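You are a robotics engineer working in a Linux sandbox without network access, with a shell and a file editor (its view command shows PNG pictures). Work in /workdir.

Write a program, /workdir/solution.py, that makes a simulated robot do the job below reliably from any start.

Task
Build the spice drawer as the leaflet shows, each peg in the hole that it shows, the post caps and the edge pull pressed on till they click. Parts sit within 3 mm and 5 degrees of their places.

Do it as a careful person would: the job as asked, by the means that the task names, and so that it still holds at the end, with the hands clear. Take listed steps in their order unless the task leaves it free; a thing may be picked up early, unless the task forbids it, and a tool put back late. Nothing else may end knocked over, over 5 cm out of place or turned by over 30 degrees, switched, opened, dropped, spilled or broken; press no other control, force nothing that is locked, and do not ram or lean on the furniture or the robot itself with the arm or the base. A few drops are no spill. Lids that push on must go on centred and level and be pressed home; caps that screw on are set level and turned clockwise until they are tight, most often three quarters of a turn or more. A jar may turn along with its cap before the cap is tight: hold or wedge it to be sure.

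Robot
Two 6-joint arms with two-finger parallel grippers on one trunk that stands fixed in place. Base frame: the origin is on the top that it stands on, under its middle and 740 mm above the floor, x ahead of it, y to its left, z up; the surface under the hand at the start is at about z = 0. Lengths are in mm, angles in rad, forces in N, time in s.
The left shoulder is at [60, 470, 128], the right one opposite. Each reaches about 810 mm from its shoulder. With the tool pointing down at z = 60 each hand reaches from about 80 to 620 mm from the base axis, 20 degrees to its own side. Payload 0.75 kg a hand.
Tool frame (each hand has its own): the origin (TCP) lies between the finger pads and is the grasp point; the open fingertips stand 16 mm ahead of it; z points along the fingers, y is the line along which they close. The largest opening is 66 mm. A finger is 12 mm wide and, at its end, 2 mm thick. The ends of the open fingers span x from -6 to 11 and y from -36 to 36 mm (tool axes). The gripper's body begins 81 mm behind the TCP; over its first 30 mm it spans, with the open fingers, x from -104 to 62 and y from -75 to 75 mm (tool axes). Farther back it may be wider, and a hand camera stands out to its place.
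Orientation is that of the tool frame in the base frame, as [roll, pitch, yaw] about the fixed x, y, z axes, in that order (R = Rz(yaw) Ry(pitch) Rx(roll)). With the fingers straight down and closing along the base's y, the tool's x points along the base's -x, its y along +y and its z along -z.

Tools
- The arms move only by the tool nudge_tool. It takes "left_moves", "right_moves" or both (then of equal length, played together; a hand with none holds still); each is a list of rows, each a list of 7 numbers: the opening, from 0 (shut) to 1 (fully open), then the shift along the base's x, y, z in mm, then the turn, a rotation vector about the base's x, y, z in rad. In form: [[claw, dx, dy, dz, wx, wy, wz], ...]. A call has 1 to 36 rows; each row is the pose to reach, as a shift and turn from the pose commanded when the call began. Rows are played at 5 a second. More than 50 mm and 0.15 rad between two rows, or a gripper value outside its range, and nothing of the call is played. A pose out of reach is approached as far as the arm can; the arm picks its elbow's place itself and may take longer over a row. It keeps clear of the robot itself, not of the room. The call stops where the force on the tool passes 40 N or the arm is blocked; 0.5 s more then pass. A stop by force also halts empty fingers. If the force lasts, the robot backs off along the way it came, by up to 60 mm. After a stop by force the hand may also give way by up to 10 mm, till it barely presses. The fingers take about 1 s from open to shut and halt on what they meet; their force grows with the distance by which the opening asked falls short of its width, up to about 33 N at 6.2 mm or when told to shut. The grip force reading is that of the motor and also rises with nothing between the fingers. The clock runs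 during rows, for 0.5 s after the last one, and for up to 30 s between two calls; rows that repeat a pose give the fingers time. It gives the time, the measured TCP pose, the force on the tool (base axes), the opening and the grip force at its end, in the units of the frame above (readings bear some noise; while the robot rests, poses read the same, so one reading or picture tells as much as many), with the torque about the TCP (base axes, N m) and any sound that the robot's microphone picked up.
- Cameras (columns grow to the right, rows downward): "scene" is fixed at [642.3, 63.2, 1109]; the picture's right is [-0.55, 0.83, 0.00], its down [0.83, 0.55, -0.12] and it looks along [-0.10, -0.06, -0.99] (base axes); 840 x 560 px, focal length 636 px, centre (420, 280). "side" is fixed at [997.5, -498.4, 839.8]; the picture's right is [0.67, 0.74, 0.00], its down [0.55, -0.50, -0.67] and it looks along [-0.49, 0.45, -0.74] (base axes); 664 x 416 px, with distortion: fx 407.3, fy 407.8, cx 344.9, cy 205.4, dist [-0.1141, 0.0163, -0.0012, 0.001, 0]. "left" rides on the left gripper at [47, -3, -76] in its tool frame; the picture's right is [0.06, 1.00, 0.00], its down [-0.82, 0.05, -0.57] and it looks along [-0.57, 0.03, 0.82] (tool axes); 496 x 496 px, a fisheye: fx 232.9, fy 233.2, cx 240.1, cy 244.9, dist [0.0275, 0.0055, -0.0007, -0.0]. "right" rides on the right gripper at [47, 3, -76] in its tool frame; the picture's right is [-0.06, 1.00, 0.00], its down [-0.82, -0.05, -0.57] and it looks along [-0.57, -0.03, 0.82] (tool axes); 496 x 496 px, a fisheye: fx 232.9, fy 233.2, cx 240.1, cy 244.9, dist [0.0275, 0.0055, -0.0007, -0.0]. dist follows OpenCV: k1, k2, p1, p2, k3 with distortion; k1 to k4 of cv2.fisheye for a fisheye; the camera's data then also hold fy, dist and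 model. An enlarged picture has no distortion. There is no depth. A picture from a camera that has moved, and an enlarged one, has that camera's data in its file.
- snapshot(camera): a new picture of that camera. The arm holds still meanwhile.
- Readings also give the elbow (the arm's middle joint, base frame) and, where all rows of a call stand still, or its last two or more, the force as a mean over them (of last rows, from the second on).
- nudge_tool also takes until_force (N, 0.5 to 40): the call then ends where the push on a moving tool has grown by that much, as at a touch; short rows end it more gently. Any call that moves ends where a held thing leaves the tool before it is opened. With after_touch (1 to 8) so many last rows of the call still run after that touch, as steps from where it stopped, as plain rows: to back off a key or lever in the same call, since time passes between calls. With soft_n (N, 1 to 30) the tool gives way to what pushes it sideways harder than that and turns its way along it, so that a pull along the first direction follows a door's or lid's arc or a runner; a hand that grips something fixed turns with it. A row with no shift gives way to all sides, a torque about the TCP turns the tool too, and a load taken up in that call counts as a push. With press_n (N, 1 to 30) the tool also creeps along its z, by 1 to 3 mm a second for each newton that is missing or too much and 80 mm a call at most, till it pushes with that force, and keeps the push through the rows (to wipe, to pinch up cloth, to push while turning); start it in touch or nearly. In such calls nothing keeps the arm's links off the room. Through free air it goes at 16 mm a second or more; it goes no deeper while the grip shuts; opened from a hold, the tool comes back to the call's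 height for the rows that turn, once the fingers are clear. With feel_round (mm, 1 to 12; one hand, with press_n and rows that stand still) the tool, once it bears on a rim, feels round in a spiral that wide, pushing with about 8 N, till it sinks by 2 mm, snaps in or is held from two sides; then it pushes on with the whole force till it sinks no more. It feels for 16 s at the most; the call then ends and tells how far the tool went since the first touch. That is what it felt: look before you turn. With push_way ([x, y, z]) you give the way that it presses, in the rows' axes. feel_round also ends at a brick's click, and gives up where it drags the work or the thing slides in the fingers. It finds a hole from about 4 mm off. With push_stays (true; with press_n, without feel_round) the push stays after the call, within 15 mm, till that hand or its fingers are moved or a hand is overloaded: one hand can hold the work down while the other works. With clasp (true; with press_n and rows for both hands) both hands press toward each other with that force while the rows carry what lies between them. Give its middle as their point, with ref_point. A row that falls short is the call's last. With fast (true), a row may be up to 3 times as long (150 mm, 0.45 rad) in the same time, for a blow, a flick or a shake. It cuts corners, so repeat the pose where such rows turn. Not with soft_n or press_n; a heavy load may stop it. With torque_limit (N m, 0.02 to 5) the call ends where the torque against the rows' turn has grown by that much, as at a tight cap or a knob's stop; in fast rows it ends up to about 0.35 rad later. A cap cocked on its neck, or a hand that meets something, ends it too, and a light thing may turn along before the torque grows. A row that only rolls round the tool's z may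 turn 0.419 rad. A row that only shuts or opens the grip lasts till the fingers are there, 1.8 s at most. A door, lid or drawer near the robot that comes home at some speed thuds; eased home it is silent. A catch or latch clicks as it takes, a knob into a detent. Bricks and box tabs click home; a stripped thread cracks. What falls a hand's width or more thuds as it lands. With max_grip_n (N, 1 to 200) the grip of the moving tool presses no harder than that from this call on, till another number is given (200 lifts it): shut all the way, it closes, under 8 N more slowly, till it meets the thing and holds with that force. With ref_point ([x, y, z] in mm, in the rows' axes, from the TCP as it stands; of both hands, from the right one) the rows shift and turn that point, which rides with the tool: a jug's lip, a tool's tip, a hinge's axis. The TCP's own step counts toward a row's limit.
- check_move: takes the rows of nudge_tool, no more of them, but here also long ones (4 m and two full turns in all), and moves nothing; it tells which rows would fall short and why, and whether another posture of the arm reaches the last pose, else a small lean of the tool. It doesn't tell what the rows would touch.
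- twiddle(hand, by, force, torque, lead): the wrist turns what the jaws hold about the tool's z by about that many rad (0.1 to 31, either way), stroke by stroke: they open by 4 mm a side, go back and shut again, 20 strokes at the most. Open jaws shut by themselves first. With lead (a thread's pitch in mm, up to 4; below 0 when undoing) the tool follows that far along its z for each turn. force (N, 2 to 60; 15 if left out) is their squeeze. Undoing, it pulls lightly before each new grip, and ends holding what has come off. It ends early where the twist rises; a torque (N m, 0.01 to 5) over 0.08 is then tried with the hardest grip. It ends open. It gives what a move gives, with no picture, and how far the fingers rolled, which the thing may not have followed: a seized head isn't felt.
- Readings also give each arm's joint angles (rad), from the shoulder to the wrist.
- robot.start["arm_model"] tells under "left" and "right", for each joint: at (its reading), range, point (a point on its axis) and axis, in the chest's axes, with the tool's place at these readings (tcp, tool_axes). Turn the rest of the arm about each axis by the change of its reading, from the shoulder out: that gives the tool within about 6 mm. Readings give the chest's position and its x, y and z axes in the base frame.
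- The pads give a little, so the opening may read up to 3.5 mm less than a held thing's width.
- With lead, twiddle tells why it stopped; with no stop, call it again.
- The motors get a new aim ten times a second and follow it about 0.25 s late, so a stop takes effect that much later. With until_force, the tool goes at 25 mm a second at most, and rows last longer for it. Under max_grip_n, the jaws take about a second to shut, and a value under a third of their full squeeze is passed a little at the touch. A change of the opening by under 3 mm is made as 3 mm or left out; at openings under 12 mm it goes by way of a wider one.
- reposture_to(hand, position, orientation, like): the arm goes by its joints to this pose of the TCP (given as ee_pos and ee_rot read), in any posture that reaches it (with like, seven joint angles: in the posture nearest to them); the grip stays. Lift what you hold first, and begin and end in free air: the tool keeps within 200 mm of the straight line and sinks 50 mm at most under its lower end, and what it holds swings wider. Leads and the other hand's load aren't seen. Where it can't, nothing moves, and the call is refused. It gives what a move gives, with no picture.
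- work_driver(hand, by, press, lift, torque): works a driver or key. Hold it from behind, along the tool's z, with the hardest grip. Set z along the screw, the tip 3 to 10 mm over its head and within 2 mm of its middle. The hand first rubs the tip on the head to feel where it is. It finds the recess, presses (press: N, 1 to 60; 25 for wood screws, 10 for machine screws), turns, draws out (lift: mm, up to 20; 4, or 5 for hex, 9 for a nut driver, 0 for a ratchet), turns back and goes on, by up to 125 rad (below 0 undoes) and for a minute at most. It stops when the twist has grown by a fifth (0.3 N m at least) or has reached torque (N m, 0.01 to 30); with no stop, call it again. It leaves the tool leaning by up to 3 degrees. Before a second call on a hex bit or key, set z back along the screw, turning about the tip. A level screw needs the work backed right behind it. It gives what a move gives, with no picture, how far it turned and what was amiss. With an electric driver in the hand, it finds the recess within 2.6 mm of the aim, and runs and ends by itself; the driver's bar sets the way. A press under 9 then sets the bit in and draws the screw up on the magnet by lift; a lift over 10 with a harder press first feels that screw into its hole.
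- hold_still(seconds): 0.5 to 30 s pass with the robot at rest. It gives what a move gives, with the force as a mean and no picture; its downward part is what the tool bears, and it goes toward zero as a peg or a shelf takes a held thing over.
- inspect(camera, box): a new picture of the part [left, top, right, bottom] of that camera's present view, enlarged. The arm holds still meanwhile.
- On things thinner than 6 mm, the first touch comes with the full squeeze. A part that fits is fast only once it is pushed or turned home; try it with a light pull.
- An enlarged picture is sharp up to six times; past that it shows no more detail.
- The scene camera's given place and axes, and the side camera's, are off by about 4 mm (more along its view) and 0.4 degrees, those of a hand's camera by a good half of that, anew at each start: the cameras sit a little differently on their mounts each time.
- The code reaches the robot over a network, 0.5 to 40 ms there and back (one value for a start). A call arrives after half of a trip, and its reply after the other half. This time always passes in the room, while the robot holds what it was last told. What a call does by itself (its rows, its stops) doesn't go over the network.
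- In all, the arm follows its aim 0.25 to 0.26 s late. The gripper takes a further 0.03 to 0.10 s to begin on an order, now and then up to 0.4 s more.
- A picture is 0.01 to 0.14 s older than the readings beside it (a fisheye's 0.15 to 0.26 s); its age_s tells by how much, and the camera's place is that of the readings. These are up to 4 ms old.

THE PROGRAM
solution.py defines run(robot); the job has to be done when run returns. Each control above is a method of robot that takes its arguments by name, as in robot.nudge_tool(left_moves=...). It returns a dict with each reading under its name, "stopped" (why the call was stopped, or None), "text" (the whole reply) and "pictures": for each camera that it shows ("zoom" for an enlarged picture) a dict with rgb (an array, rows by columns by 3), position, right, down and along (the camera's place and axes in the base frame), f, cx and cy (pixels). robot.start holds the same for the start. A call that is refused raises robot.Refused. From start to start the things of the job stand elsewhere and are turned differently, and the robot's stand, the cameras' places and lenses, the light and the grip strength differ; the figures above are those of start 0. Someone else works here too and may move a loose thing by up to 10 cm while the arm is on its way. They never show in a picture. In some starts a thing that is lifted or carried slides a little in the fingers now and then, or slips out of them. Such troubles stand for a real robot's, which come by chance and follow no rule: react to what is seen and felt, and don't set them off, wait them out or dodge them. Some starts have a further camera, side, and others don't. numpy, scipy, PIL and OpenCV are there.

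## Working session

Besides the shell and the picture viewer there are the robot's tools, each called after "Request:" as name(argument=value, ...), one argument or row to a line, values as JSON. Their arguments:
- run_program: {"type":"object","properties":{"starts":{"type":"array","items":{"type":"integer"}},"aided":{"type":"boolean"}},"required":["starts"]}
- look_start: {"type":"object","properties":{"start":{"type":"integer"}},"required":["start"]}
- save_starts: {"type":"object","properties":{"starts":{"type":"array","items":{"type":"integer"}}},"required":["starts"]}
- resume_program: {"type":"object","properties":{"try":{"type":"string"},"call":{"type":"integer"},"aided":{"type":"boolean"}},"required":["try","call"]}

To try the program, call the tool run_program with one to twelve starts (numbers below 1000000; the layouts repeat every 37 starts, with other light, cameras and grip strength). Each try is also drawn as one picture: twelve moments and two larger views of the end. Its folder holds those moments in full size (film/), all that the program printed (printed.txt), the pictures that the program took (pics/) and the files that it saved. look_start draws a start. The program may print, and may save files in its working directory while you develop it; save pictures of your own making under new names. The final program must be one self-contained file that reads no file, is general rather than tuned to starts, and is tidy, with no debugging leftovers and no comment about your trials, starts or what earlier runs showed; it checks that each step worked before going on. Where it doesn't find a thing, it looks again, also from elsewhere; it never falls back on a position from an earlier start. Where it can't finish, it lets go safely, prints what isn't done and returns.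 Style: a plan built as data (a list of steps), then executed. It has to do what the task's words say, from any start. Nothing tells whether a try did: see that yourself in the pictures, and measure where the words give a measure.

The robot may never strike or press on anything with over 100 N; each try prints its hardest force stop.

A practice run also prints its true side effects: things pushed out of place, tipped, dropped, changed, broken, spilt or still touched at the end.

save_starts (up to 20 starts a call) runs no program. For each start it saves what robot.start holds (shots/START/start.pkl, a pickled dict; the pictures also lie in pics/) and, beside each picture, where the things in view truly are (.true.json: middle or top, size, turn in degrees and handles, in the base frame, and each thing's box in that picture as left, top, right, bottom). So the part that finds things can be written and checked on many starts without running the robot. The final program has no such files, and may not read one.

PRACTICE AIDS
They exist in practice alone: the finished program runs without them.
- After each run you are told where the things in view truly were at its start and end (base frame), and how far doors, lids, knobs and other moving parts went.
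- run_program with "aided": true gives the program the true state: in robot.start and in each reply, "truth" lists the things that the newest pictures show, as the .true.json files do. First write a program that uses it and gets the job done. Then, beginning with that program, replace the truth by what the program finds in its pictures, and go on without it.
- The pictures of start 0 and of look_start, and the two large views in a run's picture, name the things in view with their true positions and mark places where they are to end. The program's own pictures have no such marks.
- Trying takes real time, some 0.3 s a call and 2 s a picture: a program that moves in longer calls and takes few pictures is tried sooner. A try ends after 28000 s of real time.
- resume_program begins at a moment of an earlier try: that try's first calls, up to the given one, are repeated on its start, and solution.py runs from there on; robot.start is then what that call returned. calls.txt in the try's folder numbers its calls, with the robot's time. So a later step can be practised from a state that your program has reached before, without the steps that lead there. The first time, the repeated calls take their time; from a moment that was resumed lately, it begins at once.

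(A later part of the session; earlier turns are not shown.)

View /workdir/v/a.jpg

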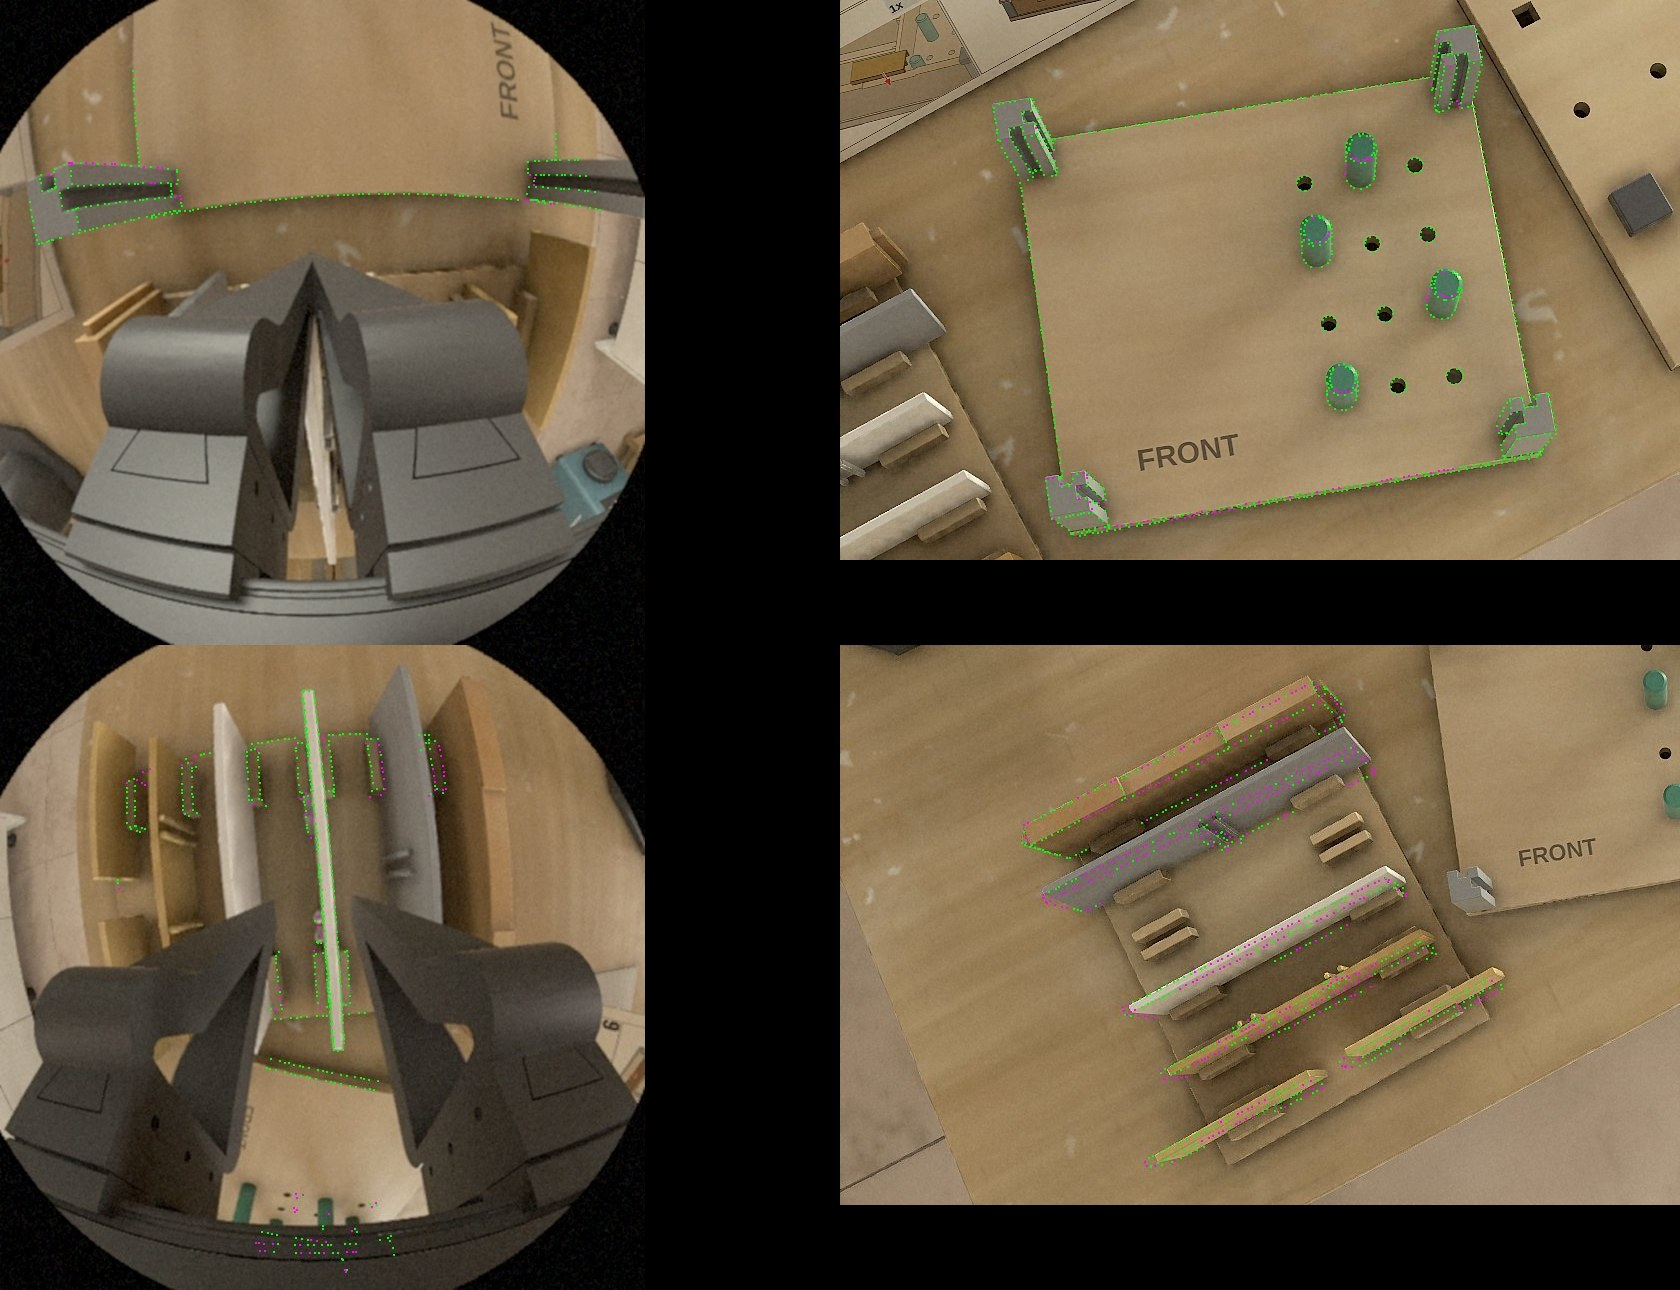

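```bash
cd /workdir && for s in 46 47 48; do echo == $s; sed -n '/^STEP 9/,$p' runs/035_start$s/log.txt | grep "hand\|closed" | sed -E 's/.*(#[0-9]+) hand (.)[a-z]* .*(ribbed|plain) ([0-9.]+)\/[0-9]+ (\[[^]]*\]) (err\[[^]]*\]).*/\1 \2 \3 \4 \6/' | grep -v drawer | cut -c1-60| head -24 | paste - - ; done; echo; sed -n '/^STEP 4/,/^STEP 6/p' runs/035_start47/log.txt | grep "hand\|closed" | sed -E 's/.*(#[0-9]+) hand (.)[a-z]* .*(post) ([0-9.]+)\/[0-9]+ (\[[^]]*\]) (err\[[^]]*\]).*/\1 \2 \3 \4 \6/' | cut -c1-60 | paste - - | head -8
```

```text
== 46
#102 r ribbed 0.77 err[11.5  1.1  0.1]	#103 r ribbed 0.75 err[11.3  1.3  0.1]
  closed r 5.3 off [ 1.5  0.  -1.7  0.1 -0.1  0.1] F 33.1	#104 r ribbed 0.74 err[10.6  0.9  2.1]
#105 r ribbed 0.78 err[11.1  0.7  0.7]	#106 r ribbed 0.78 err[12.   0.9  2. ]
#107 r ribbed 0.79 err[11.6  0.9  2.8]	#108 r ribbed 0.80 err[12.4  1.3  0.4]
#109 r ribbed 0.90 err[12.   1.2  0.1]	#110 r ribbed 0.92 err[11.8  0.6  0.2]
#112 r plain 0.94 err[11.   0.9  0.1]	#113 r plain 0.79 err[10.9  1.3  0.1]
  closed r 5.1 off [ 1.4  0.4  0.2 -0.  -0.2 -0.1] F 33.1	#114 r plain 0.79 err[11.   1.9  3.3]
#115 r plain 0.90 err[8.  1.9 4.3]	#116 l plain 0.94 err[11.7  1.4  3.2]
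#117 l plain 0.73 err[7.4 2.  7. ]	  closed l 5.1 off [-3.5 -0.9  0.6 -0.2 -0.5  0.1] F 33.2
#118 l plain 0.86 err[8.9 2.  5.2]	#119 l plain 0.81 err[10.2  1.8  5.9]
#120 l plain 0.81 err[9.9 2.3 5.4]	#121 l plain 0.81 err[9.9 1.9 6.7]
#122 l plain 0.87 err[12.   0.6  7.2]	#127 l plain 0.83 err[13.9  2.9  5.1]
== 47
#126 r ribbed 0.74 err[9.2 0.7 0.1]	#127 r ribbed 0.81 err[9.3 0.7 0.2]
  closed r 5.4 off [ 0.4 -0.8 -0.7  0.1 -0.1 -0. ] F 32.2	#128 r ribbed 0.83 err[ 9.  -0.1  1.5]
#129 r ribbed 0.74 err[7.7 2.6 1.2]	#130 r ribbed 0.80 err[6.5 4.  1.9]
#131 r ribbed 0.80 err[7.5 3.6 2.4]	#132 r ribbed 0.67 err[7.  2.9 1.3]
#133 r ribbed 0.87 err[7.4 3.7 2.4]	#145 r ribbed 0.76 err[6.6 2.8 2.6]
#146 r ribbed 0.79 err[6.9 4.  1.9]	#147 r ribbed 0.82 err[6.9 3.2 2. ]
#148 r ribbed 0.83 err[ 6.8  1.2 -0.4]	#149 r ribbed 0.86 err[7.  2.9 1.4]
#150 r ribbed 0.88 err[7.2 3.4 1.8]	#152 r plain 0.88 err[3.8 5.6 0.9]
#157 r plain 0.88 err[4.1 2.9 0.9]	#162 r plain 0.89 err[4.2 3.5 0.9]
#167 r plain 0.88 err[4.  3.3 0.9]	#172 r plain 0.89 err[4.1 3.  0.9]
#177 r plain 0.92 err[3.9 3.3 0.9]	    bodies = cell.from_hand(arm, {part: LEANING if part.kind
  File "solution.py", line 1504, in from_hand	
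== 48
#102 r ribbed 0.80 err[-3.3  1.8  0. ]	#103 r ribbed 0.83 err[-3.6  2.2  0.1]
  closed r 5.4 off [-0.1 -0.4  1.   0.1  0.1 -0.2] F 33.3	#104 r ribbed 0.86 err[-4.   2.1  1. ]
#105 r ribbed 0.83 err[-0.6  5.2 -1.6]	#106 r ribbed 0.86 err[-1.2  6.2 -0.3]
#107 r ribbed 0.87 err[-3.2  7.2  1.5]	#108 r ribbed 0.89 err[-3.7  7.2  2.4]
#109 r ribbed 0.86 err[-2.5  7.   3.9]	#114 r ribbed 0.70 err[-1.2  5.6  8.4]
#115 r ribbed 0.85 err[-2.2  7.5  8.7]	#116 r ribbed 0.86 err[-1.8  6.7  7.4]
#117 r ribbed 0.88 err[-2.   6.8  8.2]	#118 r ribbed 0.84 err[-1.7  5.6  9.4]
#123 r ribbed 0.71 err[-2.   5.8  8. ]	#124 r ribbed 0.85 err[-1.8  6.7  8. ]
#125 r ribbed 0.85 err[-1.2  6.4  7.6]	#126 r ribbed 0.85 err[-3.6  6.5  6.7]
#127 r ribbed 0.86 err[-2.4  6.7  7.5]	#132 r ribbed 0.73 err[-2.9  6.9  6.4]
#133 r ribbed 0.85 err[-3.2  7.   5.6]	#134 r ribbed 0.84 err[-2.5  7.6  3.6]
#135 r ribbed 0.88 err[-5.5  7.7  3.4]	#136 r ribbed 0.85 err[-3.6  6.9  5.9]

#58 l post 0.91 err[8.9 2.2 0.2]	#59 l post 0.84 err[ 8.  -0.1 -0. ]
  closed l 20.8 off [-0.7  0.8 -0.7 -0.2  0.2  0.3] F 31.7	#60 l post 0.79 err[ 7.5  1.2 -0.4]
#61 l post 0.91 err[7.  4.4 0.4]	#62 r post 0.80 err[6.5 4.2 1.1]
#63 r post 0.80 err[ 6.7  4.1 -0. ]	  closed r 21.1 off [ 1.5  0.  -0.3 -0.3  0.1  0.2] F 31.7
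#64 r post 0.76 err[5.2 2.3 1.2]	#65 r post 0.76 err[3.4 2.1 3.4]
#70 r post 0.74 err[5.7 2.6 1.7]	#71 r post 0.74 err[4.2 3.2 4.4]
#76 r post 0.77 err[5.8 2.6 2.3]	#77 r post 0.75 err[3.9 2.5 2.9]
#82 r post 0.77 err[6.  2.7 1.5]	#83 r post 0.77 err[4.  3.  3.3]
```

```bash
cd /workdir && ls && wc -l src/*.py && cat bd.sh && cat src/geo.py src/cam.py
```

```text
__pycache__
b.sh
bd.sh
be.sh
dev.py
dims.py
exp
last
lg.sh
mont.py
pics
py
rp.py
runs
see.py
shots
solution.py
src
src_027
src_033
start0
sub.py
v
   237 src/arm.py
    97 src/cam.py
   166 src/carry.py
   220 src/cell.py
    75 src/devhooks.py
   125 src/find.py
   215 src/fit.py
   161 src/geo.py
   111 src/kinds.py
   111 src/main.py
   152 src/plan.py
   210 src/shapes.py
   221 src/survey.py
   354 src/work.py
  2455 total
#!/bin/bash
# dev build: bd.sh RUNFILE [RESUME_PKL] [LAST]
cd /workdir; { cat src/{geo,cam,shapes,fit,find,kinds,plan,arm,cell,survey,carry,work,main,devhooks}.py; echo "RESUME='$2'; LAST=${3:-99}"; cat exp/$1.py; } > solution.py; python3 -m py_compile solution.py
import itertools
from dataclasses import dataclass

import cv2
import numpy as np
from scipy.spatial.transform import Rotation

# ---------------------------------------------------------------- poses (4 x 4 matrices; most helpers also take stacks)

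UP = np.array([0.0, 0.0, 1.0])
DEG = np.pi / 180
SAME = np.eye(4)


def norm(v):
    return np.linalg.norm(v, axis=-1)


def unit(v):
    return np.asarray(v, float) / max(norm(v), 1e-9)


def ramp(value, low, high):
    return np.clip((value - low) / (high - low), 0, 1)


def turn(vector):
    return cv2.Rodrigues(np.asarray(vector, float))[0]


def turn_vector(R):
    return Rotation.from_matrix(R).as_rotvec()


def pose(p=(0, 0, 0), R=np.eye(3)):
    T = np.zeros(np.broadcast_shapes(np.shape(p)[:-1], np.shape(R)[:-2]) + (4, 4))
    T[..., :3, :3], T[..., :3, 3], T[..., 3, 3] = R, p, 1
    return T


def about(axis, angle):
    i, j = (axis + 1) % 3, (axis + 2) % 3
    T = np.tile(SAME, np.shape(angle) + (1, 1))
    T[..., i, i] = T[..., j, j] = np.cos(angle)
    T[..., j, i], T[..., i, j] = np.sin(angle), -np.sin(angle)
    return T


def rot_x(angle):
    return about(0, angle)


def rot_y(angle):
    return about(1, angle)


def rot_z(angle):
    return about(2, angle)


def at(x, y, z=0.0, degrees=0.0):
    return pose((x, y, z)) @ rot_z(degrees * DEG)


def inv(T):
    R = np.swapaxes(T[..., :3, :3], -1, -2)
    return pose(-(R @ T[..., :3, 3:])[..., 0], R)


def squared_up(T):
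    u, _, vt = np.linalg.svd(T[:3, :3])
    return pose(T[:3, 3], u @ vt)


def apply(T, points):
    return np.asarray(points, float) @ T[:3, :3].T + T[:3, 3]


def shifted(T, d):
    return pose(T[..., :3, 3] + d, T[..., :3, :3])


def turned_about(T, point, vector):
    return pose(point) @ pose(R=turn(vector)) @ pose(-np.asarray(point)) @ T


def small_pose(d):
    return pose(d[:3], turn(d[3:]))


def as_vector(T):
    return np.r_[T[:3, 3], turn_vector(T[:3, :3])]


def yaw_of(T):
    return np.arctan2(T[1, 0], T[0, 0])


def gap(A, B):
    """Distance and angle between two poses."""
    return norm(A[:3, 3] - B[:3, 3]), norm(turn_vector(A[:3, :3].T @ B[:3, :3]))


def blend(A, B, s):
    w = turn_vector(B[:3, :3] @ A[:3, :3].T)
    return pose(A[:3, 3] + s * (B[:3, 3] - A[:3, 3]), turn(s * w) @ A[:3, :3])


def tool_pose(point, heading, pitch):
    """The tool at a point, leaning from straight down by pitch so that it points along heading."""
    return pose(point) @ rot_z(heading) @ rot_y(np.pi - np.asarray(pitch))


# ---------------------------------------------------------------- arm kinematics

SIDE = {"left": 1, "right": -1}
SHOULDER = {hand: np.array([60.0, 470.0 * side, 128.0]) for hand, side in SIDE.items()}
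UPPER_ARM, FOREARM, HAND_LENGTH, ELBOW_SET = np.hypot(300, 59.55), 300.0, 199.7, np.arctan2(59.55, 300)
JOINT_LOW = np.array([-3.0, -1.75, 0.25, -3.0, 0.05, -3.0])
JOINT_HIGH = np.array([3.0, 1.2, 3.05, 3.0, 2.15, 3.0])


def arm_frames(hand, q):
    """The frames of the six joints; the last is that of the tool."""
    waist = pose(SHOULDER[hand]) @ rot_z(q[..., 0])
    upper = waist @ rot_y(q[..., 1] + ELBOW_SET)
    elbow = upper @ at(0, 0, UPPER_ARM) @ rot_y(q[..., 2] - ELBOW_SET)
    fore = elbow @ at(0, 0, FOREARM) @ rot_z(q[..., 3])
    wrist = fore @ rot_y(q[..., 4])
    return waist, upper, elbow, fore, wrist, wrist @ at(0, 0, HAND_LENGTH) @ rot_z(q[..., 5])


def forward(hand, q):
    return arm_frames(hand, q)[-1]


def joints(hand, T):
    """Joint angles for a tool pose, with the wrist bent downward; a pose too far away gives the straight arm."""
    d = T[..., :3, 3] - HAND_LENGTH * T[..., :3, 2] - SHOULDER[hand]
    waist = np.arctan2(d[..., 1], d[..., 0])
    bend = np.arccos(np.clip((norm(d) ** 2 - UPPER_ARM ** 2 - FOREARM ** 2) / (2 * UPPER_ARM * FOREARM), -1, 1))
    upper = np.arctan2(norm(d[..., :2]), d[..., 2]) - np.arctan2(FOREARM * np.sin(bend), UPPER_ARM + FOREARM * np.cos(bend))
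    W = rot_y(-upper - bend) @ rot_z(-waist) @ T
    return np.stack([waist, upper - ELBOW_SET, bend + ELBOW_SET, np.arctan2(W[..., 1, 2], W[..., 0, 2]),
                     np.arccos(np.clip(W[..., 2, 2], -1, 1)), np.arctan2(W[..., 2, 1], -W[..., 2, 0])], -1)


def awkwardness(q):
    """Grows as a posture nears the straight arm, the straight wrist or a joint's stop; infinite where it is of no use."""
    room = np.stack([q[..., 2] - 0.6, 2.95 - q[..., 2], 1.15 - q[..., 1], q[..., 1] + 1.5, q[..., 4] - 0.3, 2.07 - q[..., 4],
                     (2.4 - np.abs(q[..., 3])) / 3, 2.9 - np.abs(q[..., 5]), 1.9 - np.abs(q[..., 0])], -1)
    cost = (ramp(room, np.array([0.5, 0.3, 0.2, 0.3, 0.5, 0.2, 0.5, 0.3, 0.3]), 0) ** 2 * [4, 2, 1, 1, 2, 1, 2, 1, 1]).sum(-1)
    return np.where(room.min(-1) > 0, cost, np.inf)


def jacobian(hand, q):
    """Shift and turn of the tool, in base axes, for each joint."""
    frames = arm_frames(hand, q)
    tip = frames[-1][:3, 3]
    axes = [F[:3, k] for F, k in zip(frames, (2, 1, 1, 2, 1, 2))]
    return np.array([np.r_[np.cross(a, tip - F[:3, 3]), a] for a, F in zip(axes, frames)]).T


# ---------------------------------------------------------------- pictures

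class View:
    """One picture with its lens; T is the pose given for its camera (x right, y down, z ahead)."""

    def __init__(self, picture):
        self.rgb = np.ascontiguousarray(picture["rgb"][..., :3])
        self.f, self.cx, self.cy = picture["f"], picture["cx"], picture["cy"]
        self.fy = picture.get("fy", self.f)
        self.fisheye = picture.get("model") == "fisheye"
        self.dist = np.asarray(picture["dist"], float) if "dist" in picture else None
        self.T = squared_up(pose(picture["position"], np.array([picture[k] for k in ("right", "down", "along")], float).T))
        self.height, self.width = self.rgb.shape[:2]
        self.cache = {}

    def project(self, X):
        """Pixel indices of points given in the camera's frame."""
        X = np.asarray(X, float)
        if self.fisheye:
            r = np.maximum(np.hypot(X[..., 0], X[..., 1]), 1e-9)
            a = np.arctan2(r, X[..., 2])
            k = self.dist
            s = a * (1 + a ** 2 * (k[0] + a ** 2 * (k[1] + a ** 2 * (k[2] + a ** 2 * k[3])))) / r
            x, y = X[..., 0] * s, X[..., 1] * s
        else:
            z = np.maximum(X[..., 2], 1e-3)
            x, y = X[..., 0] / z, X[..., 1] / z
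            if self.dist is not None:
                k1, k2, p1, p2, k3 = self.dist
                r2 = np.minimum(x * x + y * y, 2.0)
                s = 1 + r2 * (k1 + r2 * (k2 + r2 * k3))
                x, y = x * s + 2 * p1 * x * y + p2 * (r2 + 2 * x * x), y * s + p1 * (r2 + 2 * y * y) + 2 * p2 * x * y
        return np.stack([self.f * x + self.cx - 0.5, self.fy * y + self.cy - 0.5], -1)

    def rays(self, uv):
        """Directions, in the camera's frame, of pixel indices."""
        uv = np.asarray(uv, float)
        x, y = (uv[..., 0] + 0.5 - self.cx) / self.f, (uv[..., 1] + 0.5 - self.cy) / self.fy
        if not self.fisheye:
            return np.stack([x, y, np.ones_like(x)], -1)
        r = np.maximum(np.hypot(x, y), 1e-9)
        a, k = r.copy(), self.dist
        for _ in range(6):
            a = r / (1 + a ** 2 * (k[0] + a ** 2 * (k[1] + a ** 2 * (k[2] + a ** 2 * k[3]))))
        return np.stack([x / r * np.sin(a), y / r * np.sin(a), np.cos(a)], -1)

    def inside(self, uv, margin=0):
        ok = ((uv[..., 0] >= margin) & (uv[..., 0] <= self.width - 1 - margin)
              & (uv[..., 1] >= margin) & (uv[..., 1] <= self.height - 1 - margin))
        if self.fisheye:
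            ok &= np.hypot(uv[..., 0] - self.cx, uv[..., 1] - self.cy) < 1.04 * self.f - margin
        return ok

    def smooth(self, sigma):
        """The picture blurred, on a scale on which steps in dark and in light parts weigh alike."""
        if sigma not in self.cache:
            self.cache[sigma] = cv2.GaussianBlur(np.log(self.rgb.astype(np.float32) + 25), (0, 0), sigma)
        return self.cache[sigma]

    @property
    def tint(self):
        """Red and blue against green, and lightness, all as logarithms."""
        if "tint" not in self.cache:
            light = np.log(cv2.GaussianBlur(self.rgb, (0, 0), 0.8).astype(np.float32) + 4)
            self.cache["tint"] = np.stack([light[..., 0] - light[..., 1], light[..., 2] - light[..., 1], light[..., 1]], -1)
        return self.cache["tint"]

    def on_level(self, camera, uv, z):
        """The point at height z that a pixel shows."""
        ray = camera[:3, :3] @ self.rays(uv)
        return camera[:3, 3] + ray * (z - camera[2, 3]) / min(ray[2], -1e-6)

    def box_round(self, camera, points, most=6.0):
        """The box to enlarge so as to see the points."""
        uv = self.project(apply(inv(camera), points))
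        size = np.array([self.width, self.height], float)
        half = size / 2 * np.clip(1.15 * (np.ptp(uv, axis=0) / size).max(), 1 / most, 1)
        middle = np.clip((uv.min(0) + uv.max(0)) / 2, half, size - half)
        return np.r_[middle - half, middle + half]


def sample(image, uv):
    """Values of an image at pixel indices of any shape."""
    flat = np.asarray(uv, np.float32).reshape(-1, 2)
    count = len(flat)
    flat = np.vstack([flat, np.zeros((-count % 512 or (512 if count == 0 else 0), 2), np.float32)]).reshape(-1, 512, 2)
    out = cv2.remap(image, flat, None, cv2.INTER_LINEAR, borderMode=cv2.BORDER_REPLICATE)
    return out.reshape((-1,) + image.shape[2:])[:count].reshape(np.shape(uv)[:-1] + image.shape[2:])


def plan_view(view, camera, frame, xs, ys, z=0.0):
    """The plane at height z of a frame as a map: rows follow xs, columns follow ys."""
    grid = np.stack(np.broadcast_arrays(xs[:, None], ys[None, :], z), -1)
    uv = view.project(apply(inv(camera) @ frame, grid))
    return sample(view.rgb, uv), view.inside(uv)
```

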